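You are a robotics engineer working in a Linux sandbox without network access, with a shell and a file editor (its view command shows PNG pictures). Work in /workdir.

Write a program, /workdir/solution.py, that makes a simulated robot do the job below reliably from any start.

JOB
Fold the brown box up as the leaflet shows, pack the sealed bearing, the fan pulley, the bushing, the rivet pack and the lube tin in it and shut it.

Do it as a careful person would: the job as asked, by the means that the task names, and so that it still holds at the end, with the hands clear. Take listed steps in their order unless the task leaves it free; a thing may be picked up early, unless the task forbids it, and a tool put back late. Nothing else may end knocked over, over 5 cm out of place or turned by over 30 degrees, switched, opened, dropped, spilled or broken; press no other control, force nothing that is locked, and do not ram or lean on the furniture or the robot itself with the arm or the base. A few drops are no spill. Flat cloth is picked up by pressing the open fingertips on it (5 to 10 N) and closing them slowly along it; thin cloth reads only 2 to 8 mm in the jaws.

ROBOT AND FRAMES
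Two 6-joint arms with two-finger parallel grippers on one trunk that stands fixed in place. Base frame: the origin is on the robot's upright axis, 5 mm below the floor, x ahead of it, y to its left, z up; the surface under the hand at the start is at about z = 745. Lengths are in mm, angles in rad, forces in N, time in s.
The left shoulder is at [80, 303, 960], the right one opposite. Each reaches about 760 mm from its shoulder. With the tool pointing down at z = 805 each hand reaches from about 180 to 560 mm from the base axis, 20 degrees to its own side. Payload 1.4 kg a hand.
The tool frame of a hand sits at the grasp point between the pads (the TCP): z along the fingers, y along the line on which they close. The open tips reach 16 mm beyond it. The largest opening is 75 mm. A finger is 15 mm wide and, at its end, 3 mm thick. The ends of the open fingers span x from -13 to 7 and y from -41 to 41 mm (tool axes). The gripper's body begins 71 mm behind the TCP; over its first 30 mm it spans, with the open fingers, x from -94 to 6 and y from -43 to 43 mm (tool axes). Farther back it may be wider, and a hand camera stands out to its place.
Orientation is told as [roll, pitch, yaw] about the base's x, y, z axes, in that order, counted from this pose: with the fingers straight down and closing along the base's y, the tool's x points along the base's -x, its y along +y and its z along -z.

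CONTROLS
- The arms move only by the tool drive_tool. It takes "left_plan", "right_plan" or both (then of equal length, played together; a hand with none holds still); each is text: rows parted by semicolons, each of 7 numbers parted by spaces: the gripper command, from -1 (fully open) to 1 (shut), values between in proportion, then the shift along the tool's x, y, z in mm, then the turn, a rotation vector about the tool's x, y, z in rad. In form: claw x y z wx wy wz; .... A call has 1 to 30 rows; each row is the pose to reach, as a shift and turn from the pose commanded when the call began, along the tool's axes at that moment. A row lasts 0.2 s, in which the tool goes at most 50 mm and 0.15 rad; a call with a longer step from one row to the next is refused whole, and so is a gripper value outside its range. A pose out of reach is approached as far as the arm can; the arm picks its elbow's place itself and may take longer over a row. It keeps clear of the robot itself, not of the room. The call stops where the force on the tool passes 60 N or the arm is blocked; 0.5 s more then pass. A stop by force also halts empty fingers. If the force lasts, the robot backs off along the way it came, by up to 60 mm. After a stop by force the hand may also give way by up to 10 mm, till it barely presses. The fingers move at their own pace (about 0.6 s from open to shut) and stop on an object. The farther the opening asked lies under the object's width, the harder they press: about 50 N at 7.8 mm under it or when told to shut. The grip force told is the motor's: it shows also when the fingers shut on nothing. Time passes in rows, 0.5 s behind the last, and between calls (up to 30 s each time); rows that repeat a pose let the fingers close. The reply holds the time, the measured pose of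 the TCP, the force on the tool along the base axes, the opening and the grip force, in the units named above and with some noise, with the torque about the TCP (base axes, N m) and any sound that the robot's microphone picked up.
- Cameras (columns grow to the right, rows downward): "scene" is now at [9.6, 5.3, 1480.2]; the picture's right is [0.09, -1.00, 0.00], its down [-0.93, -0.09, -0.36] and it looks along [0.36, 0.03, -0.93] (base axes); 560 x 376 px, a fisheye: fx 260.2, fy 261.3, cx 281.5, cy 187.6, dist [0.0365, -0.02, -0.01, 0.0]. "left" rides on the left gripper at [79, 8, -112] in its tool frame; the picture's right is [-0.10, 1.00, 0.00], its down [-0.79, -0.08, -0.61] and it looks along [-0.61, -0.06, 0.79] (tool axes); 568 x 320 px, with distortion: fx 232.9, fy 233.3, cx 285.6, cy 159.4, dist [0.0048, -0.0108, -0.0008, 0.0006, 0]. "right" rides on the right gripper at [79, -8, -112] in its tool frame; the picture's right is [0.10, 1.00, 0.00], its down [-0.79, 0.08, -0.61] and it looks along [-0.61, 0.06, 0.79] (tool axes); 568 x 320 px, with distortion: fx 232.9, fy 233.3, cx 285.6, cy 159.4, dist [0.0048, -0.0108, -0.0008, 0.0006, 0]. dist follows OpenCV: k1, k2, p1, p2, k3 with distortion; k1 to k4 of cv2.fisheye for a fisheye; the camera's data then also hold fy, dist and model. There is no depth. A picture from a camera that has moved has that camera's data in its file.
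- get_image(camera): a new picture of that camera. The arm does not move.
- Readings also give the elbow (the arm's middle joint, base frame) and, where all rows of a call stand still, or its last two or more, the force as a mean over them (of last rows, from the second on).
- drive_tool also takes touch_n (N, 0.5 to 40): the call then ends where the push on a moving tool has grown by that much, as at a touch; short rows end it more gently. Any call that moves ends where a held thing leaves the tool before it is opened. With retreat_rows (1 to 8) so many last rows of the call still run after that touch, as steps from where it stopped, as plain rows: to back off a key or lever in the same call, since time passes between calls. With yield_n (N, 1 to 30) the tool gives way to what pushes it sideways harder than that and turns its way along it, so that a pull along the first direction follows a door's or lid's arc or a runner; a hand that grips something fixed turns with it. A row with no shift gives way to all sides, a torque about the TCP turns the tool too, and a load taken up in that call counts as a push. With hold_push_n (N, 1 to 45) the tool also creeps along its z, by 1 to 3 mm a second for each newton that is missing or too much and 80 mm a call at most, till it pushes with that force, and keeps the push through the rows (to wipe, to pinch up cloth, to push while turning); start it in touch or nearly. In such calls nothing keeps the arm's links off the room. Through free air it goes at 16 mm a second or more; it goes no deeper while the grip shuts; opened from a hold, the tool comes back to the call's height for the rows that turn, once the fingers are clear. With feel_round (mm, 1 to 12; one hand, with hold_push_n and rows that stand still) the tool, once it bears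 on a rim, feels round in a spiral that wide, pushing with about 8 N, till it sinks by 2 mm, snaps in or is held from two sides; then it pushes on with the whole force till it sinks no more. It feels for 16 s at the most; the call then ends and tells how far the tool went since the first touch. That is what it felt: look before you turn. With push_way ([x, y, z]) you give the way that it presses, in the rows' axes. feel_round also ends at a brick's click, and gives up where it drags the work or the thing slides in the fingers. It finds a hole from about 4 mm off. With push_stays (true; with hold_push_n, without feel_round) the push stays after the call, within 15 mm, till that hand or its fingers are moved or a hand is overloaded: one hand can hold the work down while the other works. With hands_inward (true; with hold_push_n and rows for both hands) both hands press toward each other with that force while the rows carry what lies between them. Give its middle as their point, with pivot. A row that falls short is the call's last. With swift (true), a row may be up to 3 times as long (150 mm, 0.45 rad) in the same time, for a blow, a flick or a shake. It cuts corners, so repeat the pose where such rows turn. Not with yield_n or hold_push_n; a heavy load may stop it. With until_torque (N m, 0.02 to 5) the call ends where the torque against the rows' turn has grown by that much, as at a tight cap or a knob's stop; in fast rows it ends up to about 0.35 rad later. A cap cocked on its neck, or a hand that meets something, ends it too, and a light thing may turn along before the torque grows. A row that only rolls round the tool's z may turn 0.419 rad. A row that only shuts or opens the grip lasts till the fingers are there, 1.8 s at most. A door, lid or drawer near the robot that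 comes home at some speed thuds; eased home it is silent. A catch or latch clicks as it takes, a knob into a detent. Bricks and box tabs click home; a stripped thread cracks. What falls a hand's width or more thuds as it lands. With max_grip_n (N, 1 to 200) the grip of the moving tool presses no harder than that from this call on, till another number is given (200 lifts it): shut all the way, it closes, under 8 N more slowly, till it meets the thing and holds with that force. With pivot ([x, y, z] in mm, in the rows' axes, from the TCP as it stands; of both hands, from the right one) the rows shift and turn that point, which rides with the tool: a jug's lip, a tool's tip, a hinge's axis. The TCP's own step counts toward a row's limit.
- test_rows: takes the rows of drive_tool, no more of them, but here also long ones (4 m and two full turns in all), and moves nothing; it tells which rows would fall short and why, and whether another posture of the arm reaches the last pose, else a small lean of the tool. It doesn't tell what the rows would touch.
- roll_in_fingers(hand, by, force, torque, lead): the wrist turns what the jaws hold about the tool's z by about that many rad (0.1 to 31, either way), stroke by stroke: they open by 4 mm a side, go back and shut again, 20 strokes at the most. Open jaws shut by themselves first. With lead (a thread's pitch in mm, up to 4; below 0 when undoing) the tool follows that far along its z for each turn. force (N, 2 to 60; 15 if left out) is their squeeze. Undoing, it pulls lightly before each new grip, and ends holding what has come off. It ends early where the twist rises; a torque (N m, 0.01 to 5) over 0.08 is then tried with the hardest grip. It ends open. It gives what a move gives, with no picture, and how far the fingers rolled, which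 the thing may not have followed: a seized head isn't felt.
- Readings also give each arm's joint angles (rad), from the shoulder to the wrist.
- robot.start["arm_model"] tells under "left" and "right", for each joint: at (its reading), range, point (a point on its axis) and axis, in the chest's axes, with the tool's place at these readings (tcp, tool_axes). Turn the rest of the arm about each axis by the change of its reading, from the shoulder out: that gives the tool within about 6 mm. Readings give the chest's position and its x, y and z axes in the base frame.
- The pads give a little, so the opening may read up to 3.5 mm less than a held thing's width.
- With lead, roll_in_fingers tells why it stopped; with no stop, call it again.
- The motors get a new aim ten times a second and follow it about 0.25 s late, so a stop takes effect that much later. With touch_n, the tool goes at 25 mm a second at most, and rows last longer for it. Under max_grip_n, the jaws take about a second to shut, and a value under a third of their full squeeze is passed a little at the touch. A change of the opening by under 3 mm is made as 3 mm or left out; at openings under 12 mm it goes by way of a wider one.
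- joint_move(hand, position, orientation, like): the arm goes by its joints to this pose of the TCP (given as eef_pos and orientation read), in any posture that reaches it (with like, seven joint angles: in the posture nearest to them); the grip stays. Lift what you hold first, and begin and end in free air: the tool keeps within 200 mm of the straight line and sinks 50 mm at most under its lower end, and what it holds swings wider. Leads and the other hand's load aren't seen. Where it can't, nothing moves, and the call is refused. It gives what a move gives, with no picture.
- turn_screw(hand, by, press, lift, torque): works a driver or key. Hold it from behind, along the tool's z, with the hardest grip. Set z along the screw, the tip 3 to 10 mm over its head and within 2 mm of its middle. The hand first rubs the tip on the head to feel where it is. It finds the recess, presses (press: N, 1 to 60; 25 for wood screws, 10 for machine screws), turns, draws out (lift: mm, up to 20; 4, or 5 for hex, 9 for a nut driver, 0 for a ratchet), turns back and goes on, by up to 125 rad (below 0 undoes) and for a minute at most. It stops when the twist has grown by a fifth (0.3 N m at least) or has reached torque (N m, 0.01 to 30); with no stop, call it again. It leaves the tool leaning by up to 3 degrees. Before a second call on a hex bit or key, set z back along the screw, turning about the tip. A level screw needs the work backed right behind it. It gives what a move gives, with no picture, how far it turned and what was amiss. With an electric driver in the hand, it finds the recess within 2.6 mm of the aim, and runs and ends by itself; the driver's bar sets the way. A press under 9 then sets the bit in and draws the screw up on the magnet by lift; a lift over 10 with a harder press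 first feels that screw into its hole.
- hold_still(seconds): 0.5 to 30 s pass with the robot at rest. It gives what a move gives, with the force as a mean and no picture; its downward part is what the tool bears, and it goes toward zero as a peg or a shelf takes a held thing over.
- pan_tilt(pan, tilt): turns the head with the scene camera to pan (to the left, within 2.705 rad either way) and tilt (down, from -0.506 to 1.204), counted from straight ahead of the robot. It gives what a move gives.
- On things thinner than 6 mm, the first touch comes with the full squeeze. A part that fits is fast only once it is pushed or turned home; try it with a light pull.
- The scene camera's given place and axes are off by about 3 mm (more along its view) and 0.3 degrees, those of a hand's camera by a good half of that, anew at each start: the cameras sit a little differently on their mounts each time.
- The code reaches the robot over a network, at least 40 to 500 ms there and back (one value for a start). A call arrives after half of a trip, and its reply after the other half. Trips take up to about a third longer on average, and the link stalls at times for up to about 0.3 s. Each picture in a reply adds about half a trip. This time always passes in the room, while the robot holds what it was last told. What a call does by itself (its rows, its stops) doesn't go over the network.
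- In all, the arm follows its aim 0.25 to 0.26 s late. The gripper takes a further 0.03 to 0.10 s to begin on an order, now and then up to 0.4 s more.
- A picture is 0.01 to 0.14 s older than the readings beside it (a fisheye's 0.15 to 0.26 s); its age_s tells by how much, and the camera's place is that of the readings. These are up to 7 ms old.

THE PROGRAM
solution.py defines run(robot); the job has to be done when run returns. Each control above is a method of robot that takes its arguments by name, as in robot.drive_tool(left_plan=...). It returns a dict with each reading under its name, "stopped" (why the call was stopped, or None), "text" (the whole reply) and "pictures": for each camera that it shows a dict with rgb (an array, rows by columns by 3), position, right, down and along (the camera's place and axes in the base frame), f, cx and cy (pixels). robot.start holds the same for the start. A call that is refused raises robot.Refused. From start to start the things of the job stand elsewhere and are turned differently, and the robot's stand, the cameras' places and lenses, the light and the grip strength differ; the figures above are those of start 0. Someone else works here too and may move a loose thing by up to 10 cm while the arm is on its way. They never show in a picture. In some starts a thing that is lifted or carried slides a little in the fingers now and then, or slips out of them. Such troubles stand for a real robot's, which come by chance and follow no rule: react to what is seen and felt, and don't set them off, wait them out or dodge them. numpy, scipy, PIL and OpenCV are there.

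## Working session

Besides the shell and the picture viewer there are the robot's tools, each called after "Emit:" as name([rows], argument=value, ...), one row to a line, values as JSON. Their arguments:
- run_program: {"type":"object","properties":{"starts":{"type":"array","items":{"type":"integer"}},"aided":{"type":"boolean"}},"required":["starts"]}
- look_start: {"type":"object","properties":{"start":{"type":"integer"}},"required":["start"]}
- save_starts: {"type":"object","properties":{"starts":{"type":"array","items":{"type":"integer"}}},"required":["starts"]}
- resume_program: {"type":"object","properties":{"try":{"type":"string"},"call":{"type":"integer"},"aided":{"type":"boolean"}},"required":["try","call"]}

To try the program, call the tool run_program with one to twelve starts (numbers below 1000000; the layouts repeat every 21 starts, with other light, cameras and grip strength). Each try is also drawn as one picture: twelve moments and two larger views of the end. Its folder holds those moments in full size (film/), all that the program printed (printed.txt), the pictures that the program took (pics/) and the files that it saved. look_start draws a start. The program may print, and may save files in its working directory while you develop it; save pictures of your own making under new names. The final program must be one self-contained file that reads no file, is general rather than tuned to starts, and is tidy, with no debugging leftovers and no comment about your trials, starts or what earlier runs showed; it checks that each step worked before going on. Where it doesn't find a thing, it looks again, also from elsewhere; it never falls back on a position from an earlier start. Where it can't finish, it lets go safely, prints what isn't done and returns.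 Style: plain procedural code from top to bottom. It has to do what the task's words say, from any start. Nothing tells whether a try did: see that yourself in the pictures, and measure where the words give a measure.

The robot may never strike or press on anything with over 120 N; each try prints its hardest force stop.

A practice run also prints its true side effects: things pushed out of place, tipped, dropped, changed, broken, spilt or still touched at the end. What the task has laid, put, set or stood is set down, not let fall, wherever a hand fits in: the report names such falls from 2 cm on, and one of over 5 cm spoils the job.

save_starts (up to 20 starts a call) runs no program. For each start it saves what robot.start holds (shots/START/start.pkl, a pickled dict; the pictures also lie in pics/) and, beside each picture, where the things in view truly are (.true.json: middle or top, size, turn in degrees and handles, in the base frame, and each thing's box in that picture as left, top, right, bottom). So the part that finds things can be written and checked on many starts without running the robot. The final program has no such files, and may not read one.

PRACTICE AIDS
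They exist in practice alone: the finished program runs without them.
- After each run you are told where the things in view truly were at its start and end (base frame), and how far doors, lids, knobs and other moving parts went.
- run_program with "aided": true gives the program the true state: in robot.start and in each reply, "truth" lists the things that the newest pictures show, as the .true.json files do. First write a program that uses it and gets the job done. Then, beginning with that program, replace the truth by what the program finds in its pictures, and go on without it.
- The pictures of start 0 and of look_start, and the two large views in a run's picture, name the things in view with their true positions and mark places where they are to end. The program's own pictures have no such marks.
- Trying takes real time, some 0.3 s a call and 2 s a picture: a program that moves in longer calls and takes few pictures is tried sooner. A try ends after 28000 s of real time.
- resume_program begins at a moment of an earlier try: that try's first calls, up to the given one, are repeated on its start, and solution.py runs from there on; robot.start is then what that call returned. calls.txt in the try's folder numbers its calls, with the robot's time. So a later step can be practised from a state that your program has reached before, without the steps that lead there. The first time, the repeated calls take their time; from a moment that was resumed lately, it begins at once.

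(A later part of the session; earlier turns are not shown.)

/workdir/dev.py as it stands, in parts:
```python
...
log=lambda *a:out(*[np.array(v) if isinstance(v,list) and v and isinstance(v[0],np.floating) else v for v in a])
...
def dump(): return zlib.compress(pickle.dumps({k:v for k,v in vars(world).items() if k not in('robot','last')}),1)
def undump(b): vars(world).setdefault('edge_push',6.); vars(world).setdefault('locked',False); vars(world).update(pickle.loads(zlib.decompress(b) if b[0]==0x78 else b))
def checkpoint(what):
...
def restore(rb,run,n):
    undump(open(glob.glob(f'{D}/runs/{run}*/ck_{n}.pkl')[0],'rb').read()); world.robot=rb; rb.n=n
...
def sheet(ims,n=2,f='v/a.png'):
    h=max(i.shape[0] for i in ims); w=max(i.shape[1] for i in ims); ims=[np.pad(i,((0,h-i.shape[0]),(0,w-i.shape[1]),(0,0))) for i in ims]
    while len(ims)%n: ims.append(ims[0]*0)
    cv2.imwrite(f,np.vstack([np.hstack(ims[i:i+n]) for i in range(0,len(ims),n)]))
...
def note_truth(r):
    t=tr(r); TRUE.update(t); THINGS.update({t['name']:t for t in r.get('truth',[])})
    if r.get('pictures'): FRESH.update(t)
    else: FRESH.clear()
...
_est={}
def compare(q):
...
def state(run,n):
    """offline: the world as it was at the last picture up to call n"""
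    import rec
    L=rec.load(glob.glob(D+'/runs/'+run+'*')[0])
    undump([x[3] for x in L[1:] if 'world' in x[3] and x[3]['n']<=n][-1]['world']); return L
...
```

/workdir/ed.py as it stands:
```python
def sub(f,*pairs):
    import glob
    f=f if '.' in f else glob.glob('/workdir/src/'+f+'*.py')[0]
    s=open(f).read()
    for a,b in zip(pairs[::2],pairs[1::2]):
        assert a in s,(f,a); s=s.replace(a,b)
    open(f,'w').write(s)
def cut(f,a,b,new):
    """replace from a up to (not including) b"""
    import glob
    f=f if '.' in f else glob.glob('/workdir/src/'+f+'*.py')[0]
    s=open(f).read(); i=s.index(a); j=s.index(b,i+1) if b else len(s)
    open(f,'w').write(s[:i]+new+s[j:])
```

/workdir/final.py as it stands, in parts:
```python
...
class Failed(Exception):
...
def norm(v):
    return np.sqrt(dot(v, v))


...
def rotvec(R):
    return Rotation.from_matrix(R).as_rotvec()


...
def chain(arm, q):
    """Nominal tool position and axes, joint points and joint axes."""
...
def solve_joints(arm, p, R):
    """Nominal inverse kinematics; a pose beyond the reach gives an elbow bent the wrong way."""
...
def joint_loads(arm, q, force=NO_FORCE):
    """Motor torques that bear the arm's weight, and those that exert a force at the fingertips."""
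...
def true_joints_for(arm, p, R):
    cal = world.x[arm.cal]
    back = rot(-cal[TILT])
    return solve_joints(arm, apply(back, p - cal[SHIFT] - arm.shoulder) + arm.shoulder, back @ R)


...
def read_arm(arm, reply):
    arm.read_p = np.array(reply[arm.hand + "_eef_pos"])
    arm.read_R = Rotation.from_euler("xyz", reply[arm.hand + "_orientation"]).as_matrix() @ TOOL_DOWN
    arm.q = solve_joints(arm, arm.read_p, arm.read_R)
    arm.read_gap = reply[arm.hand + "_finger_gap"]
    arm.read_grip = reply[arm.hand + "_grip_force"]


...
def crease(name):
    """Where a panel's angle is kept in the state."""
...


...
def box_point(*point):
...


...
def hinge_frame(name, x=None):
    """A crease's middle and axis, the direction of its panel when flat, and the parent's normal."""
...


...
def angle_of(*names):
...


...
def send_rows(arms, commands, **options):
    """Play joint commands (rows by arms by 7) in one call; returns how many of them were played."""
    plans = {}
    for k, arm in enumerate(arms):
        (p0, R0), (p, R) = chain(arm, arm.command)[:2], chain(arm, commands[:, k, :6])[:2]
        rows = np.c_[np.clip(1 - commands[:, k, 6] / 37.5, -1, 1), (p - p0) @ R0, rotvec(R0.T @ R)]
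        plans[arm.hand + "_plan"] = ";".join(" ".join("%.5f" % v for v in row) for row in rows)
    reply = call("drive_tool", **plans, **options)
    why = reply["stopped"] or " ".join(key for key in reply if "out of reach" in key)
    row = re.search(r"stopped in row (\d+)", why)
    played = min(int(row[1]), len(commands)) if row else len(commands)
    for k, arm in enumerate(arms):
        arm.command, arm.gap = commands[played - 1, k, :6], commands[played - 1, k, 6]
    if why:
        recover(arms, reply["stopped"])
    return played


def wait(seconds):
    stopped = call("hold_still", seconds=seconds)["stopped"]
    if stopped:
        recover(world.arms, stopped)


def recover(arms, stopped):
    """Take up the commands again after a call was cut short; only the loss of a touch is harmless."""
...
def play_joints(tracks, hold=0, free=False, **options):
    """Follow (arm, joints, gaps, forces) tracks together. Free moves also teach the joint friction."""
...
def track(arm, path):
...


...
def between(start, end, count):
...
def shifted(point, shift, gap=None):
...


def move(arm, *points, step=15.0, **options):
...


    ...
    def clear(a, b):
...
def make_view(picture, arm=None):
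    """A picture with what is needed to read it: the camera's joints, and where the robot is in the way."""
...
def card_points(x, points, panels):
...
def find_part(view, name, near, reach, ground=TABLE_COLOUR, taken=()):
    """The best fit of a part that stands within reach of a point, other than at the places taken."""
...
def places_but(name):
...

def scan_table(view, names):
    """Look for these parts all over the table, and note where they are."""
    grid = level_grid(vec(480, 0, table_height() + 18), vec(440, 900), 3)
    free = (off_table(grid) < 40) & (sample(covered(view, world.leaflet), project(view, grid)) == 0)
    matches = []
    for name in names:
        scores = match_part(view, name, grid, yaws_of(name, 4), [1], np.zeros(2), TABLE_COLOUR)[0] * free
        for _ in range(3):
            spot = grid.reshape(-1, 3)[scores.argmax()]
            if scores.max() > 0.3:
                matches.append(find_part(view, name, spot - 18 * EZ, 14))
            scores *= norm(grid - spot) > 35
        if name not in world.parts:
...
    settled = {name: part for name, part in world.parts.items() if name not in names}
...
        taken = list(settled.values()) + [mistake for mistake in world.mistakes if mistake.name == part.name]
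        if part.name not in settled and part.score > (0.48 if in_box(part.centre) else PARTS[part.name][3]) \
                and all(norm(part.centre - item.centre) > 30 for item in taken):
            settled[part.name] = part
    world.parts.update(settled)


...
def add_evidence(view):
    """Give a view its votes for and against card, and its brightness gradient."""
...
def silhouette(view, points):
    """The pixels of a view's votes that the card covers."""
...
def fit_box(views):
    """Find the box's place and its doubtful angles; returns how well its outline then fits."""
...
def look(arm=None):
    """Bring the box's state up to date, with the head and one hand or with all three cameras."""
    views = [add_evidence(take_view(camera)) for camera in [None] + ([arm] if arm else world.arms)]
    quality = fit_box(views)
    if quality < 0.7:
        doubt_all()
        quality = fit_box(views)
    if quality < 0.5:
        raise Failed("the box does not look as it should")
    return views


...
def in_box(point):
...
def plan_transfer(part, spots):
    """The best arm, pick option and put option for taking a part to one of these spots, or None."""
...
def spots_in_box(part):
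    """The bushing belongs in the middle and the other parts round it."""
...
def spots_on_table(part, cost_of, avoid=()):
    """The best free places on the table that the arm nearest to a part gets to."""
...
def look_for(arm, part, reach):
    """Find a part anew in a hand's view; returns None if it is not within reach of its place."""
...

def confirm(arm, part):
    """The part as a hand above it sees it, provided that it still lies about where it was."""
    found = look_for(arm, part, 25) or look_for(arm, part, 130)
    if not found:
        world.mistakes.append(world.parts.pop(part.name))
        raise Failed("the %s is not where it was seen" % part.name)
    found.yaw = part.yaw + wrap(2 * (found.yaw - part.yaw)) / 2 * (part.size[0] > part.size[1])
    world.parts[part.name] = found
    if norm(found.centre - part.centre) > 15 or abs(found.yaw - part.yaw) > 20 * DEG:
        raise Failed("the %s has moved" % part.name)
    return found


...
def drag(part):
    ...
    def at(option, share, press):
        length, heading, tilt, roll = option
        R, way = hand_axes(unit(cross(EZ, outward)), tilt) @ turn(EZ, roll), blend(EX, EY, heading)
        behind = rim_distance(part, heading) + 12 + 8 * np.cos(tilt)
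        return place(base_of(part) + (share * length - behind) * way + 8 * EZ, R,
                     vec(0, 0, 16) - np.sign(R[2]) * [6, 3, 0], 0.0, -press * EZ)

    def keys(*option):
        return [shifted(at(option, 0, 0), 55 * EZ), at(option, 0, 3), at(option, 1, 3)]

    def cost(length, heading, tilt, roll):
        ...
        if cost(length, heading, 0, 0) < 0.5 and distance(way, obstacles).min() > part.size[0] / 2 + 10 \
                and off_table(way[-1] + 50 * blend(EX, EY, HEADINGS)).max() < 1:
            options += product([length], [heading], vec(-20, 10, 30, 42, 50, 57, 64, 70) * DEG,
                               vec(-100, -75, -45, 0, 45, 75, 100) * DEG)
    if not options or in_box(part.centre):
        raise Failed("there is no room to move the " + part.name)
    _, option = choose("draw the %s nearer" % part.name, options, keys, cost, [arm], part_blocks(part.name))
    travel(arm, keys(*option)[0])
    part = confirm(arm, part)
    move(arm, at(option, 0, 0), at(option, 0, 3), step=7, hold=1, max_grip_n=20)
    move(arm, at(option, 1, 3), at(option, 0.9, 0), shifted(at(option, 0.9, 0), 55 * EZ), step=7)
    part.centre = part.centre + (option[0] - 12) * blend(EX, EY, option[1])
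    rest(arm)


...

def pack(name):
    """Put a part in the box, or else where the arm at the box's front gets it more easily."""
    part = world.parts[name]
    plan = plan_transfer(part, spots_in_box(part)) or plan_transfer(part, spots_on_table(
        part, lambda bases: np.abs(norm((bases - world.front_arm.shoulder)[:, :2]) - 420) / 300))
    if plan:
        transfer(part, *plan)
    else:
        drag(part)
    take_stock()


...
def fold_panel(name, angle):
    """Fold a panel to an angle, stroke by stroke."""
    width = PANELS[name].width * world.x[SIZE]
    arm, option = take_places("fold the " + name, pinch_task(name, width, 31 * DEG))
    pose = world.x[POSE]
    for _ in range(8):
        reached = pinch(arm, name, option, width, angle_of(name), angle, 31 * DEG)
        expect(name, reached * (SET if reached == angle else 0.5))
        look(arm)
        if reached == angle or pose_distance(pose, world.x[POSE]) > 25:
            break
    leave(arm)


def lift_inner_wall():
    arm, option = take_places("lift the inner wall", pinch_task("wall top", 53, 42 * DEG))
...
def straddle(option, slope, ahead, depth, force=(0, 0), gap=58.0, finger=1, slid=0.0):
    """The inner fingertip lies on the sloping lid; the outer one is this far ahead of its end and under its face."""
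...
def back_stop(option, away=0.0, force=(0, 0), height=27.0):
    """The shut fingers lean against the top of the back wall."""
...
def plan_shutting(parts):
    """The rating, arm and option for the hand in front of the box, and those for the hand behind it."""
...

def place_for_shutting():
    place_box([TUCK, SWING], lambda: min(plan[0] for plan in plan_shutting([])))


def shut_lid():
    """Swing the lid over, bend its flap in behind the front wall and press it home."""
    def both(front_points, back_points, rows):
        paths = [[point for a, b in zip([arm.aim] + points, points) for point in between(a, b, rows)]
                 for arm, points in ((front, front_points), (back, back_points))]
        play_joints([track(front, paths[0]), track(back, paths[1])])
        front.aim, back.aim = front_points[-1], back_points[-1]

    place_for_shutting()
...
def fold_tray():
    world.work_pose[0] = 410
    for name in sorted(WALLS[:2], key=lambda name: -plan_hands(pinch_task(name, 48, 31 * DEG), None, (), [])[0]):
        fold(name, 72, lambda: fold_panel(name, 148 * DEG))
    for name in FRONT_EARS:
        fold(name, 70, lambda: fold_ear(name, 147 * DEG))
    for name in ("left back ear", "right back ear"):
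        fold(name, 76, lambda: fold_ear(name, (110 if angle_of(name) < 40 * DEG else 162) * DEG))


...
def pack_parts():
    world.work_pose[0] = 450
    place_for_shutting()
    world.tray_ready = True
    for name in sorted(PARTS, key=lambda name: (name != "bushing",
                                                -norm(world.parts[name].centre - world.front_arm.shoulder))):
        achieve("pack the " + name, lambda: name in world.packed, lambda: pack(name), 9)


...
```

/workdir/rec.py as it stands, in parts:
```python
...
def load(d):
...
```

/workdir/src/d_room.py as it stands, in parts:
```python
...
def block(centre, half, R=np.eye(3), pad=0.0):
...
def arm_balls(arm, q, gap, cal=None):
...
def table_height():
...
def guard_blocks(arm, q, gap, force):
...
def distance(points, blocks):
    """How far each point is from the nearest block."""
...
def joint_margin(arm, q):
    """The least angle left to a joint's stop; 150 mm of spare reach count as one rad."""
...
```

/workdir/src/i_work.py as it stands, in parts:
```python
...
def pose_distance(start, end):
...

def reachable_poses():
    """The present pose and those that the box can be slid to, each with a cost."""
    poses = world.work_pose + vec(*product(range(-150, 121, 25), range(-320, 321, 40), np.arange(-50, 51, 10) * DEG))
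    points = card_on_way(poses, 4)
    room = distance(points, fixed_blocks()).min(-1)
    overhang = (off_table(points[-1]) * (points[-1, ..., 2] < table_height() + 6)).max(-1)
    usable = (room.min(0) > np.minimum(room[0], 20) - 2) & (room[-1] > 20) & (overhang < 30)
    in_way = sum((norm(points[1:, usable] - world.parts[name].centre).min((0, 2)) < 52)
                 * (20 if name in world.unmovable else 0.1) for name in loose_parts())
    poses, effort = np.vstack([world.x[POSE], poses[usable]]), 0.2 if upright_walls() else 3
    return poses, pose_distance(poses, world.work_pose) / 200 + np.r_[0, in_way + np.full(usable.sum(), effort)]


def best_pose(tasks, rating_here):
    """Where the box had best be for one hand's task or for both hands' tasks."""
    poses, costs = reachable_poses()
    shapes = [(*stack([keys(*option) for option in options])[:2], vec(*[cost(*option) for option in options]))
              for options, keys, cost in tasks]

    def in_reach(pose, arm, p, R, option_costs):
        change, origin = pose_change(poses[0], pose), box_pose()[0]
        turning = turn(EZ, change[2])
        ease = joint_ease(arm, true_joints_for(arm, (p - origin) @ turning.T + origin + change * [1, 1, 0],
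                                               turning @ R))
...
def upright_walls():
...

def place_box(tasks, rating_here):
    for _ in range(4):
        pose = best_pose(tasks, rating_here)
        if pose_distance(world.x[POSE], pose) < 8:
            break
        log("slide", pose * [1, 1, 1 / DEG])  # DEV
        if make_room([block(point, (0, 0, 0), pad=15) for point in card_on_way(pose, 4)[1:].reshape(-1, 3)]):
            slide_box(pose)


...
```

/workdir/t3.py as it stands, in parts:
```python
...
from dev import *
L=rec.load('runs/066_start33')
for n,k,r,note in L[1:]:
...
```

```bash
cd /workdir && cat > t6.py <<'E'
import dev,time
from dev import *
from multiprocessing import Pool
class B: n=0
restore(B,'067_start33',565); world.parts['bushing'].centre[:2]=450,-525; world.parts.pop('rivet pack'); dev.log=lambda *a:0
def f(pose):
    world.x[POSE]=pose*vec(1,1,DEG); s=[p[0]-2 for p in plan_shutting([])]
    t=time.time(); part=world.parts['lube tin']; pl=plan_transfer(part,spots_in_box(part))
    return '%4.1f %4.1f %3d'%(*s,max(p[0][2] for p in pl[3])-table_height() if pl else 999)
P=[vec(x,y,a) for x in(410,450) for y in(-40,-80,-120,-160,-200) for a in(7,-3,-13,-23,-33)]
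R=Pool(2).map(f,P)
for k in range(0,len(P),5): print(P[k][:2],' | '.join(R[k:k+5]))
E
time python t6.py
```

```text
[410. -40.]  0.9  1.0 280 |  0.9  1.0 221 |  0.9  0.9 171 |  0.5  0.8  89 | -0.1 -2.0  89
[410. -80.]  1.0  1.0 280 |  1.0  1.0 280 |  0.9  0.9 171 |  0.9  0.8  89 |  0.1 -2.0  89
[ 410. -120.]  1.0  1.0 999 |  1.0  1.0 280 |  1.0  0.9 171 |  0.9  0.8  89 |  0.5 -2.0  89
[ 410. -160.]  1.0  1.0 999 |  1.0  0.9 999 |  1.0  0.9 171 |  1.0  0.8 121 |  0.6 -2.0  89
[ 410. -200.]  1.0  0.9 220 |  1.0  0.8 999 |  1.0  0.8 171 |  1.0  0.8 121 |  0.7 -2.0  89
[450. -40.]  0.9  1.0 221 |  0.9  0.9 171 |  0.8  0.8 171 |  0.8  0.0  89 | -0.0 -2.0  89
[450. -80.]  0.9  1.0 220 |  0.9  0.9 171 |  0.9  0.9 171 |  0.8  0.5  89 |  0.6 -2.0  89
[ 450. -120.]  1.0  0.9 221 |  1.0  0.9 171 |  0.9  0.8 121 |  0.9  0.6  89 |  0.7 -2.0 121
[ 450. -160.]  1.0  0.9 221 |  1.0  0.8 171 |  1.0  0.8 121 |  0.9  0.7 121 |  0.9 -2.0 121
[ 450. -200.]  1.0  0.8 999 |  1.0  0.8 171 |  1.0  0.5 121 |  1.0  0.0 121 |  0.9 -2.0  89
real	1m12.245s
user	2m21.415s
sys	0m0.088s
```

```bash
cd /workdir && cat > relook.py <<'E'
"""relook.py RUN:CALL ...: redo the look that ended at this call, and draw it"""
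import dev,sys,rec
from dev import *
class B: n=0
ims=[]
for a in sys.argv[1:]:
    run,n=a.split(':'); n=int(n); L={x[3]['n']:x for x in rec.load(glob.glob('runs/'+run+'*')[0])[1:]}
    k=n
    while L[k][1]['camera']!='scene': k-=1
    undump(L[k][3]['world']); world.robot=B; V=[]; FRESH.clear()
    for i in range(k,n+1):
        c=L[i][1]['camera']; note_truth(L[i][2]); V.append(add_evidence(make_view(L[i][2]['pictures'][c],{a.hand:a for a in world.arms}.get(c))))
    x0=world.x.copy(); dev._est.clear(); print(a,x0[POSE],end=''); compare(fit_box(V))
    for v in V[:2]:
        im=cv2.resize(v.picture['rgb'][...,::-1],None,fx=v.zoom,fy=v.zoom); vo=np.uint8(np.dstack([128+100*v.votes]*3))
        for x,c in((x0,(255,255,0)),(world.x,(0,0,255))):
            cs,_=cv2.findContours(silhouette(v,card_points(x,SLAB_POINTS,SLAB_PANEL)),cv2.RETR_LIST,cv2.CHAIN_APPROX_NONE); cv2.drawContours(im,cs,-1,c,1); cv2.drawContours(vo,cs,-1,c,1)
        for i in(im,vo): ims.append(cv2.resize(i[::-1,::-1] if v.arm else i[200:520,280:848],(426,240),interpolation=cv2.INTER_AREA))
sheet(ims,4)
E
python relook.py 067_start41:532 066_start39:348 067_start38:468 067_start37:705
```

```text
067_start41:532 [436.7 -76.8  -0. ]L0 0.71 Ls89 Rs89 Lfe90 Rfe90 Lbe92 Rbe93 F89 T82 I98 B25 Fl57 Lw95 Rw95 @435,-62,-3 err0,14,2,0
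066_start39:348 [ 450.8 -110.8   -0.1]L0 0.78 Ls78 Rs81 Lfe83(80) Rfe82 Lbe90 Rbe93 F47(40) I24(17) @448,-120,-6 err1,-16,0,0
067_start38:468 [ 433.7 -123.3   -0. ]L0 0.78 Ls88 Rs90 Lfe90 Rfe90 Lbe92 Rbe90 F89 T82 I98 Lw59(95) Rw5(0) @432,-123,0 err3,2,3,2
067_start37:705 [436.7 -76.2  -0. ]L0 0.78 Ls88 Rs89 Lfe90 Rfe90 Lbe94(90) Rbe92 F89 T82(87) I97 B85(91) Lid65(62) Fl57(50) Lw93 Rw96 @437,-84,-3 err0,-9,7,0
```

View /workdir/v/a.png

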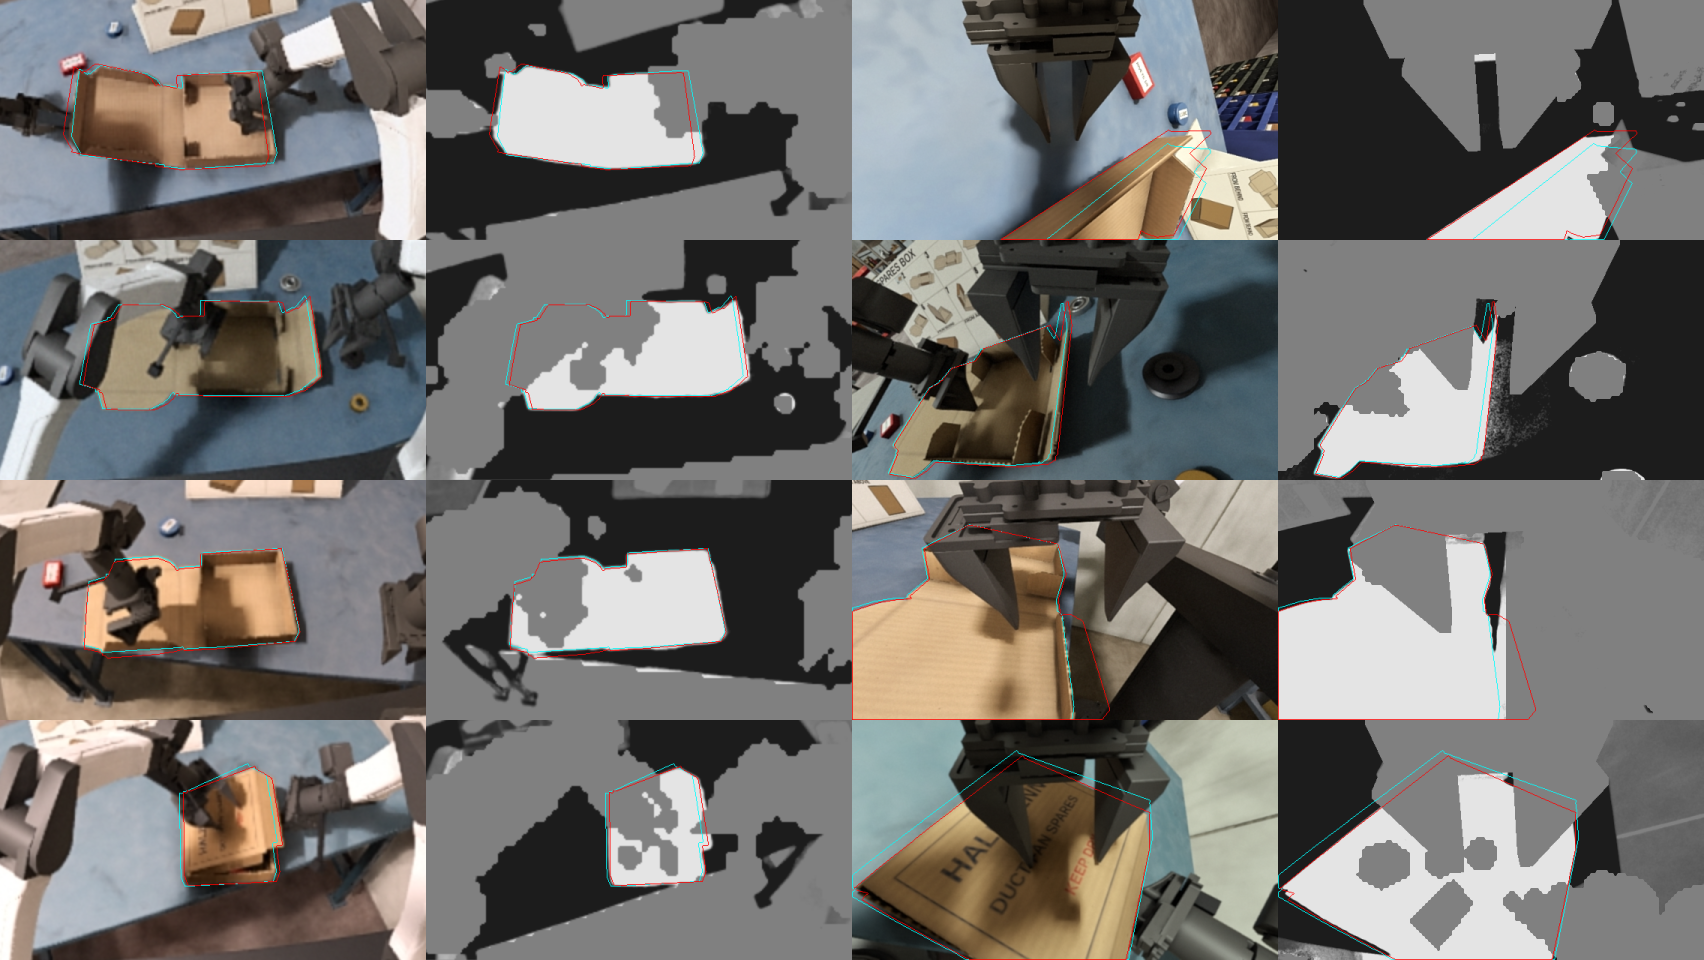

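```bash
cd /workdir && cat > t7.py <<'E'
import rec,re
from dev import *
for d in sorted(glob.glob('runs/067*'))+['runs/066_start39']:
    L=rec.load(d); txt=open(d+'/log.txt').read()
    print(d[5:],[ '%.0f/%.0f'%min((r[h+'_finger_gap'],r[h+'_grip_force']) for h in('left','right')) for n,k,r,_ in L if n=='hold_still' and k['seconds']==8])
    m=re.search(r'## (\d+) shut',txt)
    if not m: continue
    for n,k,r,note in L[1:]:
        if note['n']<int(m[1]): continue
        if 'world' in note: undump(note['world'])
        Q=[]
        for arm in world.arms:
            if arm.hand+'_plan' in k:
                rows=np.array([x.split() for x in k[arm.hand+'_plan'].split(';')],float); p,R=chain(arm,arm.command)[:2]
                q=solve_joints(arm,p+rows[:,1:4]@R.T,R@rot(rows[:,4:])); arm.command=q[-1]; Q.append(arm_balls(arm,q,37.5*(1-rows[:,0]),0*CAL_MEAN))
        if len(Q)==2:
            D_=norm(Q[0][:,:,None]-Q[1][:,None])-GUARD_RADII[:,None]-GUARD_RADII
            print('  ',note['n'],D_.min((1,2)).round()[-5:],[int(v) for v in np.unravel_index(D_[-1].argmin(),D_.shape[1:])],[r[x][:70] for x in r if 'out of' in x])
E
python t7.py
```

```text
067_start33 ['23/5', '22/4', '15/0', '17/0', '40/0']
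067_start35 ['26/11', '23/2', '18/0', '16/0', '46/0', '0/7']
   735 [82. 74. 67. 60. 52.] [29, 7] []
   737 [ 17.   4. -12. -25. -37.] [20, 3] []
   739 [-16. -21. -11. -23. -22.] [13, 0] []
   741 [-3.  5. 13. 22. 25.] [29, 29] []
   744 [24. 20. 18. 16. 14.] [29, 7] []
067_start36 ['24/4', '24/4', '15/0', '17/0', '40/0']
067_start37 ['25/9', '24/5', '16/0', '18/0', '41/0', '0/34']
   711 [93. 86. 79. 71. 63.] [29, 8] []
   713 [ 24.  10.  -1. -14. -25.] [18, 3] ['row 10 (row 10: the arm would meet the other arm; short by 4.0 mm and ']
   716 [-23. -21. -12. -10.  -5.] [15, 0] ['row 1 (row 1: the arm would meet the other arm; short by 12.0 mm and 0', 'row 1 (row 1: the arm would meet the other arm; short by 11.0 mm and 0']
   743 [88. 80. 73. 65. 57.] [29, 8] []
   745 [ 25.  11.  -2. -13. -24.] [18, 3] []
   747 [-18. -15. -11.  -8.  -4.] [12, 0] []
   749 [-5.  2. 10. 18. 24.] [29, 29] []
   752 [19. 18. 18. 20. 22.] [29, 8] []
067_start38 ['24/4', '24/3', '14/0', '19/0', '18/0', '17/0', '19/0', '20/0']
067_start41 ['24/7', '24/4', '17/0', '14/0', '48/0']
067_start43 ['23/4', '24/3', '14/0', '18/0', '40/0', '0/0']
   701 [95. 88. 81. 75. 68.] [16, 29] []
   703 [ 32.  21.   6.  -7. -20.] [12, 21] []
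   705 [-18. -22. -10.  -9.  -7.] [9, 4] []
   707 [-4.  4. 12. 22. 27.] [29, 29] []
   710 [16. 19. 15. 12. 10.] [16, 29] []
066_start39 ['30/5', '28/4', '16/0', '15/0', '50/0', '0/14']
   700 [100.  98.  91.  84.  76.] [20, 6] []
   702 [ 27.  19.   4.  -8. -21.] [20, 3] []
   704 [-21. -20.  -9.  -6.  -2.] [13, 0] []
   706 [ 0.  7. 15. 25. 35.] [29, 29] []
   709 [26. 28. 32. 35. 31.] [29, 7] []
```

```bash
cd /workdir && cat > t8.py <<'E'
import dev
from dev import *
class B: n=0
restore(B,'067_start37',696)
for pose in(vec(437,-84,-3*DEG),vec(425,-100,-23*DEG)):
    world.x[POSE]=pose
    (r1,front,grasp),(r2,back,option)=plan_shutting([]); print(np.round(grasp,2),np.round(option,2),r1,r2)
    for tw in (option[1],-option[1]):
      for fp in(0,10,20,30):
        p,R,gap,force=straddle((0,grasp[1],fp*DEG),21,-10,30,(-8,-3)); G=guard_blocks(front,true_joints_for(front,p,R),gap,force); o=[]
        for bp in(-30,-15,0,15,30):
            p,R,gap,force=back_stop((0,tw,bp*DEG),0,(-10,-5)); q=true_joints_for(back,p,R)
            o.append('%4d(%.1f)'%((distance(arm_balls(back,q+joint_loads(back,q,force)[1]/STIFFNESS,gap),G)-GUARD_RADII).min(),joint_margin(back,q)))
        print(np.sign(tw),fp,*o)
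E
python t8.py
```

```text
[ 0.  -1.   0.3] [ 0.  -1.1  0. ] 2.925467074800567 3.0
-1.0 0  -10(1.1)  -13(0.7)  -13(0.4)  -15(-0.0)   11(-0.4)
-1.0 10   -7(1.1)  -12(0.7)  -14(0.4)  -13(-0.0)   11(-0.4)
-1.0 20  -10(1.1)  -11(0.7)  -13(0.4)   -8(-0.0)   10(-0.4)
-1.0 30  -12(1.1)  -13(0.7)  -13(0.4)   -1(-0.0)   10(-0.4)
1.0 0   16(-0.3)    1(-0.4)  -11(-0.4)  -14(-0.5)  -16(-0.7)
1.0 10   19(-0.3)    2(-0.4)  -11(-0.4)  -15(-0.5)  -13(-0.7)
1.0 20   15(-0.3)    0(-0.4)  -14(-0.4)  -16(-0.5)  -12(-0.7)
1.0 30   11(-0.3)   -7(-0.4)  -15(-0.4)  -14(-0.5)  -11(-0.7)
[ 0.  -1.   0.3] [ 0.  -1.1 -0.4] 2.925467074800567 2.781833843500709
-1.0 0  -13(0.9)  -19(0.5)  -21(0.0)  -10(-0.3)   30(-0.7)
-1.0 10  -15(0.9)  -21(0.5)  -21(0.0)   -9(-0.3)   26(-0.7)
-1.0 20  -19(0.9)  -23(0.5)  -27(0.0)  -11(-0.3)   21(-0.7)
-1.0 30  -20(0.9)  -25(0.5)  -30(0.0)  -12(-0.3)   13(-0.7)
1.0 0   35(-0.7)   16(-0.8)   -7(-0.8)  -23(-0.9)  -10(-0.9)
1.0 10   39(-0.7)    9(-0.8)   -7(-0.8)  -25(-0.9)  -10(-0.9)
1.0 20   26(-0.7)    0(-0.8)  -12(-0.8)  -30(-0.9)  -13(-0.9)
1.0 30   13(-0.7)   -4(-0.8)  -18(-0.8)  -30(-0.9)  -16(-0.9)
```

```bash
cd /workdir && cat > t9.py <<'E'
import rec,re
from dev import *
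for d in ['runs/067_start37','runs/066_start49','runs/066_start33']+glob.glob('runs/049*'):
    L=rec.load(d)
    for (n,k,r,note),(_,_,r0,_) in zip(L[1:],L):
        ks=[x for x in r if 'out of' in x]
        if ks: print(d[5:],note['n'],[len(k[x].split(';')) for x in k if 'plan' in x],'dt %.1f'%(r['time']-r0['time']),[(x[0],r[x].replace('the arm would meet the','')) for x in ks],bool(r['stopped']))
E
python t9.py | cut -c1-260 | head -20
```

```text
Traceback (most recent call last):
  File "/workdir/t9.py", line 7, in <module>
    if ks: print(d[5:],note['n'],[len(k[x].split(';')) for x in k if 'plan' in x],'dt %.1f'%(r['time']-r0['time']),[(x[0],r[x].replace('the arm would meet the','')) for x in ks],bool(r['stopped']))
                                                                                                       ~~^^^^^^^^
KeyError: 'time'
```

```bash
cd /workdir && sed -i "s/r0\['time'\]/r0.get('time',np.nan)/" t9.py; python t9.py | cut -c1-260 | head -20
```

```text
067_start37 713 [10, 10] dt nan [('l', 'row 10 (row 10:  other arm; short by 4.0 mm and 0.017 rad)')] False
067_start37 716 [6, 6] dt nan [('l', 'row 1 (row 1:  other arm; short by 12.0 mm and 0.035 rad)'), ('r', 'row 1 (row 1:  other arm; short by 11.0 mm and 0.07 rad)')] True
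066_start49 787 [18] dt nan [('r', "row 17 (row 17:  robot's body; short by 15.0 mm and 0.105 rad)")] False
066_start33 207 [8] dt 2.0 [('r', "row 6 (row 6:  robot's body; short by 9.0 mm and 0.035 rad)")] False
066_start33 210 [12] dt 0.8 [('r', "row 1 (row 1:  robot's body; short by 46.0 mm and 0.105 rad)")] False
066_start33 214 [6] dt 1.4 [('r', "row 4 (row 4:  robot's body; short by 26.0 mm and 0.105 rad)")] False
066_start33 219 [5] dt 0.8 [('r', "row 1 (row 1:  robot's body; short by 19.0 mm and 0.07 rad)")] False
049_start45 649 [10, 10] dt nan [('r', 'row 10 (row 10:  other arm; short by 8.0 mm and 0.035 rad)')] False
049_start45 652 [5, 5] dt nan [('l', 'row 1 (row 1:  other arm; short by 18.0 mm and 0.052 rad)'), ('r', 'row 1 (row 1:  other arm; short by 8.0 mm and 0.07 rad)')] True
```

```bash
cd /workdir && cat > t10.py <<'E'
import rec
from dev import *
for run,n0,cut,row_k,n1 in(('066_start49',786,787,17,798),('066_start33',203,207,6,209)):
  L=state(run,n0); arm=world.arms[1]; p,R=chain(arm,arm.command)[:2]
  for n,k,r,note in L[1:]:
    if n0<note['n']<=n1 and 'right_plan' in k:
        row=np.array(k['right_plan'].split(';')[row_k-1 if note['n']==cut else -1].split(),float); p,R=p+R@row[1:4],R@rot(row[4:]); read_arm(arm,r)
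        print(note['n'],p-arm.read_p,100*rotvec(R@arm.read_R.T),r['right_contact_force'])
        if note['n']==cut: print([l for l in r['text'].split('\n') if 'reach' in l or 'command' in l])
E
python t10.py
```

```text
787 [ -6.4   1.2 -18.5] [  6.4   1.8 -11.8] [0.7, -0.5, 1.0]
["right hand out of reach, approached as far as the arm can: row 17 (row 17: the arm would meet the robot's body; short by 15.0 mm and 0.105 rad)"]
790 [ -6.8   8.5 -21.9] [ 5.1  1.4 -9.8] [-1.0, -2.1, 10.5]
791 [ -2.4   4.8 -21.5] [  3.9  -0.6 -10.1] [-3.0, 0.1, 9.8]
792 [ -2.5   4.8 -21.5] [  3.9  -0.4 -10.1] [-2.4, -1.6, 8.0]
793 [ -3.5 -19.7 -13.4] [ 2.3  5.9 -5.9] [-3.1, 0.2, 0.3]
794 [ 23.6 -18.3  -6.7] [ 1.8  1.  -6. ] [-3.3, -2.7, -0.6]
795 [ 12.2 -16.5 -14.7] [ 5.6  3.3 -9.5] [-1.1, -1.5, 1.2]
796 [  8.6 -16.1 -24.6] [ 5.9  4.9 -9.4] [1.3, -0.2, 5.0]
797 [  6.3 -17.5 -24.7] [ 5.7  6.1 -9.6] [1.3, -0.3, 3.9]
798 [ 21.8 -16.8  12.1] [ 7.5  0.6 -9.1] [0.0, -0.7, -2.1]
204 [-87.9 -38.6 -30.2] [-14.8  42.7  -2.9] [-0.5, -0.3, 2.7]
205 [-95.6 -51.5 -44.4] [-18.7  41.2  -2.3] [-15.0, -6.1, 30.7]
206 [-87.7 -51.9 -38.1] [-18.8  37.1  -3.6] [-13.3, -2.9, 25.2]
207 [-140.5  -75.2  -34.4] [-23.3  52.5  -3.3] [-13.5, -2.8, 30.0]
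["right hand out of reach, approached as far as the arm can: row 6 (row 6: the arm would meet the robot's body; short by 9.0 mm and 0.035 rad)"]
```

```bash
cd /workdir && python - <<'E'
from ed import *
cut('e_move','''    why = reply["stopped"] or''','def wait','''    why = reply["stopped"] or " ".join(reply[key] for key in reply if "out of reach" in key)
    row = re.search(r"row (\\d+)", why)
    played = min(int(row[1]), len(commands)) if row else len(commands)
    for k, arm in enumerate(arms):
        arm.command, arm.gap = commands[played - 1, k, :6], commands[played - 1, k, 6]
        arm.in_step &= not why
    why and log("CUT", why)  # DEV
    if reply["stopped"] or re.search(r"short by \\d\\d", why):
        recover(arms, reply["stopped"])
    return played if reply["stopped"] else len(commands)


''')
sub('j_fold','''    def both(front_points, back_points, rows):
        paths = [[point for a, b in zip([arm.aim] + points, points) for point in between(a, b, rows)]
                 for arm, points in ((front, front_points), (back, back_points))]
        play_joints([track(front, paths[0]), track(back, paths[1])])
''','''    def both(front_points, back_points, rows):
        paths = [[point for a, b in zip([arm.aim] + points, points) for point in between(a, b, rows)]
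                 for arm, points in ((front, front_points), (back, back_points))]
        room = 0 if front.in_step and back.in_step else 16 * hinge_frame("back wall")[2]    # they came too close
        play_joints([track(front, paths[0]), track(back, [(p + room, *others) for p, *others in paths[1]])])
''','''        if reached == angle or pose_distance(pose, world.x[POSE]) > 25:
            break
''','''        if reached == angle or pose_distance(pose, world.x[POSE]) > 25:
            break
    world.full_strokes += [name] * (reached == angle)
    if world.full_strokes.count(name) > 1 and angle_of(name) > SET * angle / 2:
        world.x[crease(name)] = SET * angle         # seen edge-on, an upright panel shows its angle poorly
''')
sub('g_look','''    quality = fit_box(views)
    if quality < 0.7:''','''    for name in ("front wall", "back wall"):
        if 5 * DEG < angle_of(name) < 75 * DEG:
            world.doubts.setdefault(name, 4 * DEG)          # these go on sinking under their load
    quality = fit_box(views)
    if quality < 0.7:''')
sub('k_run','148 * DEG','142 * DEG','''    world.work_pose[0] = 450
    place_for_shutting()
''','''    world.work_pose += vec(-10, -20 * world.front_arm.side, 20 * DEG * world.front_arm.side)
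    place_for_shutting(3)
''')
sub('j_fold','''def place_for_shutting():
    place_box([TUCK, SWING], lambda: min(plan[0] for plan in plan_shutting([])))''','''def place_for_shutting(pull):
    place_box([TUCK, SWING], lambda: min(plan[0] for plan in plan_shutting([])), pull)''','''    place_for_shutting()
''','''    place_for_shutting(0.3)
''')
sub('i_work','''def reachable_poses():
    """The present pose and those that the box can be slid to, each with a cost."""''','''def reachable_poses(pull):
    """The present pose and those that the box can be slid to, each with a cost that pulls toward the work pose."""''',
'return poses, pose_distance(poses, world.work_pose) / 200 + np.r_','return poses, pull * pose_distance(poses, world.work_pose) / 200 + np.r_',
'np.r_[0, in_way + np.full(usable.sum(), effort)]','np.r_[0, in_way + efforts]',
'poses, effort = np.vstack([world.x[POSE], poses[usable]]), 0.2 if upright_walls() else 3','poses, efforts = np.vstack([world.x[POSE], poses[usable]]), np.full(usable.sum(), slide_effort())',
'def reachable_poses(','''def slide_effort():
    """What a slide costs; it is more trouble with a flat or a laden box."""
    return 3 if not upright_walls() else 1 if world.packed else 0.3


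def reachable_poses(''',
'def best_pose(tasks, rating_here):','def best_pose(tasks, rating_here, pull):','= reachable_poses()','= reachable_poses(pull)',
'def place_box(tasks, rating_here):','def place_box(tasks, rating_here, pull=1.0):','best_pose(tasks, rating_here)\n','best_pose(tasks, rating_here, pull)\n')
cut('g_find','''        if name not in world.parts:
            matches.append''',None,'''        if name not in world.parts and world.tray_ready:
            matches.append(find_part(view, name, box_point(0, 0, CARD / 2), 110, CARD_COLOUR, places_but(name)))
    settled = {name: part for name, part in world.parts.items() if name not in names}
    for part in sorted(matches, key=lambda part: (part.name == "sealed bearing", -part.score)):
        if part.name not in settled and part.score > least_score(part) \\
                and all(norm(part.centre - item.centre) > 30 for item in settled.values()):
            if part.name not in world.parts or norm(part.centre - world.parts[part.name].centre) > 12: log("saw", part.name, part.centre[:2].round(), "%.2f" % part.score)  # DEV
            settled[part.name] = part
    world.parts.update(settled)
''')
sub('g_find','def scan_table(','''def least_score(match):
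    """How well a match has to fit to be believed."""
    known, least = world.parts.get(match.name), PARTS[match.name][3]
    if known:
        least += 0.2 * (norm(match.centre - known.centre) > 130)
    elif in_box(match.centre) and world.tray_ready:
        least = 0.48
    return least + 0.12 * sum(mistake.name == match.name and norm(match.centre - mistake.centre) < 30
                              for mistake in world.mistakes)


def scan_table(''')
sub('h_carry','''def confirm(arm, part):
    """The part as a hand above it sees it, provided that it still lies about where it was."""
    found = look_for(arm, part, 25) or look_for(arm, part, 130)
''','''def confirm(arm, part, if_unseen=None):
    """The part as a hand above it sees it, provided that it still lies about where it was."""
    found = look_for(arm, part, 25) or look_for(arm, part, 130) or if_unseen
''','''        return [shifted(at(option, 0, 0), 55 * EZ), at(option, 0, 3), at(option, 1, 3)]''','''        return [shifted(at(option, 0, 0), 55 * EZ), at(option, 0, 3), at(option, 1, 3)]''',
'''    part = confirm(arm, part)
    move(arm, at(option, 0, 0), at(option, 0, 3)''','''    part = confirm(arm, part, part)
    move(arm, at(option, 0, 0), at(option, 0, 3)''',
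'''way + 8 * EZ, R,''','''way + 5 * EZ, R,''')
cut('h_carry','def pack(name)','    if plan:','''def pack(name):
    """Put a part in the box, or else nearer to the box's side that faces the robot."""
    part, handy = world.parts[name], box_point(190 * world.front_arm.side, 60, 0)
    plan = plan_transfer(part, spots_in_box(part)) or plan_transfer(part, spots_on_table(
        part, lambda bases: norm(bases - handy) / 400, [block(part.centre, (0, 0, 0), pad=10)]))
''')
E
grep -n "world.mistakes\|world.edge_push" src/f_see.py; sed -n '/^def begin/,/^def /p' src/f_see.py
```

```text
260:    world.doubts, world.mistakes, world.locked, world.tray_ready = {}, [], False, False
261:    world.packed, world.unmovable, world.edge_push = set(), set(), 6.0
def begin(robot):
    world.robot, world.parts, world.leaflet, world.walls, world.clicks = robot, {}, [], [], 0
    world.doubts, world.mistakes, world.locked, world.tray_ready = {}, [], False, False
    world.packed, world.unmovable, world.edge_push = set(), set(), 6.0
    world.arms = [make_arm(robot.start, "left", 0), make_arm(robot.start, "right", len(CAL_MEAN))]
    world.x = np.r_[CAL_MEAN, CAL_MEAN, np.zeros(6), 430, 0, 744, 0, 1, np.zeros(len(PANELS))]
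    world.spread = np.diag(np.r_[CAL_SPREAD, CAL_SPREAD, 3, 3, 4, np.full(3, 0.005), 8, 8, 8, 0.04, 0.015,
                                 np.full(len(PANELS), 1e-3)] ** 2)
    world.table, world.table_warmth = block((600, 0, table_height()), (300, 500, 0.1)), -0.1
    for arm in world.arms:
        picture, arm.table_warmth = robot.start["pictures"][arm.hand], -0.1
        arm.camera = (picture["position"] - arm.read_p) @ arm.read_R, arm.read_R.T @ camera_axes(picture)
        arm.optics, arm.blind = dict(picture, rgb=None), make_view(picture, arm).gripper
```

```bash
cd /workdir && python - <<'E'
from ed import *
sub('f_see','world.packed, world.unmovable, world.edge_push = set(), set(), 6.0','world.packed, world.unmovable, world.edge_push, world.full_strokes = set(), set(), 6.0, []')
sub('dev.py',"vars(world).setdefault('edge_push',6.);","world.full_strokes=[]; vars(world).setdefault('edge_push',6.);")
sub('h_carry','move(arm, at(option, 0, 0), at(option, 0, 3), step=7','move(arm, at(option, 0, 0), at(option, 0, 6), step=7','move(arm, at(option, 1, 3), at(option, 0.9','move(arm, at(option, 1, 4), at(option, 0.9')
E
cat mkworlds.py; ls worlds | grep -v _ | tr '\n' ' '
```

```text
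"""worlds/N.pkl: furniture from pictures, things from truth"""
from data import *
import dev
os.makedirs('worlds',exist_ok=True)
for d in sorted(glob.glob('runs/04[6-9]*')+glob.glob('runs/05*')):
    i=int(d.split('start')[1])%21
    if os.path.exists(f'worlds/{i}.pkl'): continue
    _,T0=shot(i); V=[]
    for n,v,T in run_views(d):
        V.append(v)
        if len(V)==2: break
    T={**T0,**T}; b=T['brown box']; world.x[BOX]=*b['centre'],b['yaw']*DEG
    print(i,end=' '); find_furniture(*room_map(V))
    world.parts={n:SimpleNamespace(name=n,centre=vec(*T[n]['centre'][:2],table_height()+PARTS[n][0][2]/2),size=PARTS[n][0],yaw=T[n]['yaw']*DEG) for n in NAMES}
    world.doubts,world.mistakes,world.packed,world.tray_ready={},[],set(),False
    world.unmovable=set(); vars(world).pop('open_view',0)
    open(f'worlds/{i}.pkl','wb').write(dump())
0.pkl 1.pkl 10.pkl 13.pkl 19.pkl 2.pkl 3.pkl 4.pkl 5.pkl 6.pkl 7.pkl 8.pkl 9.pkl 
```

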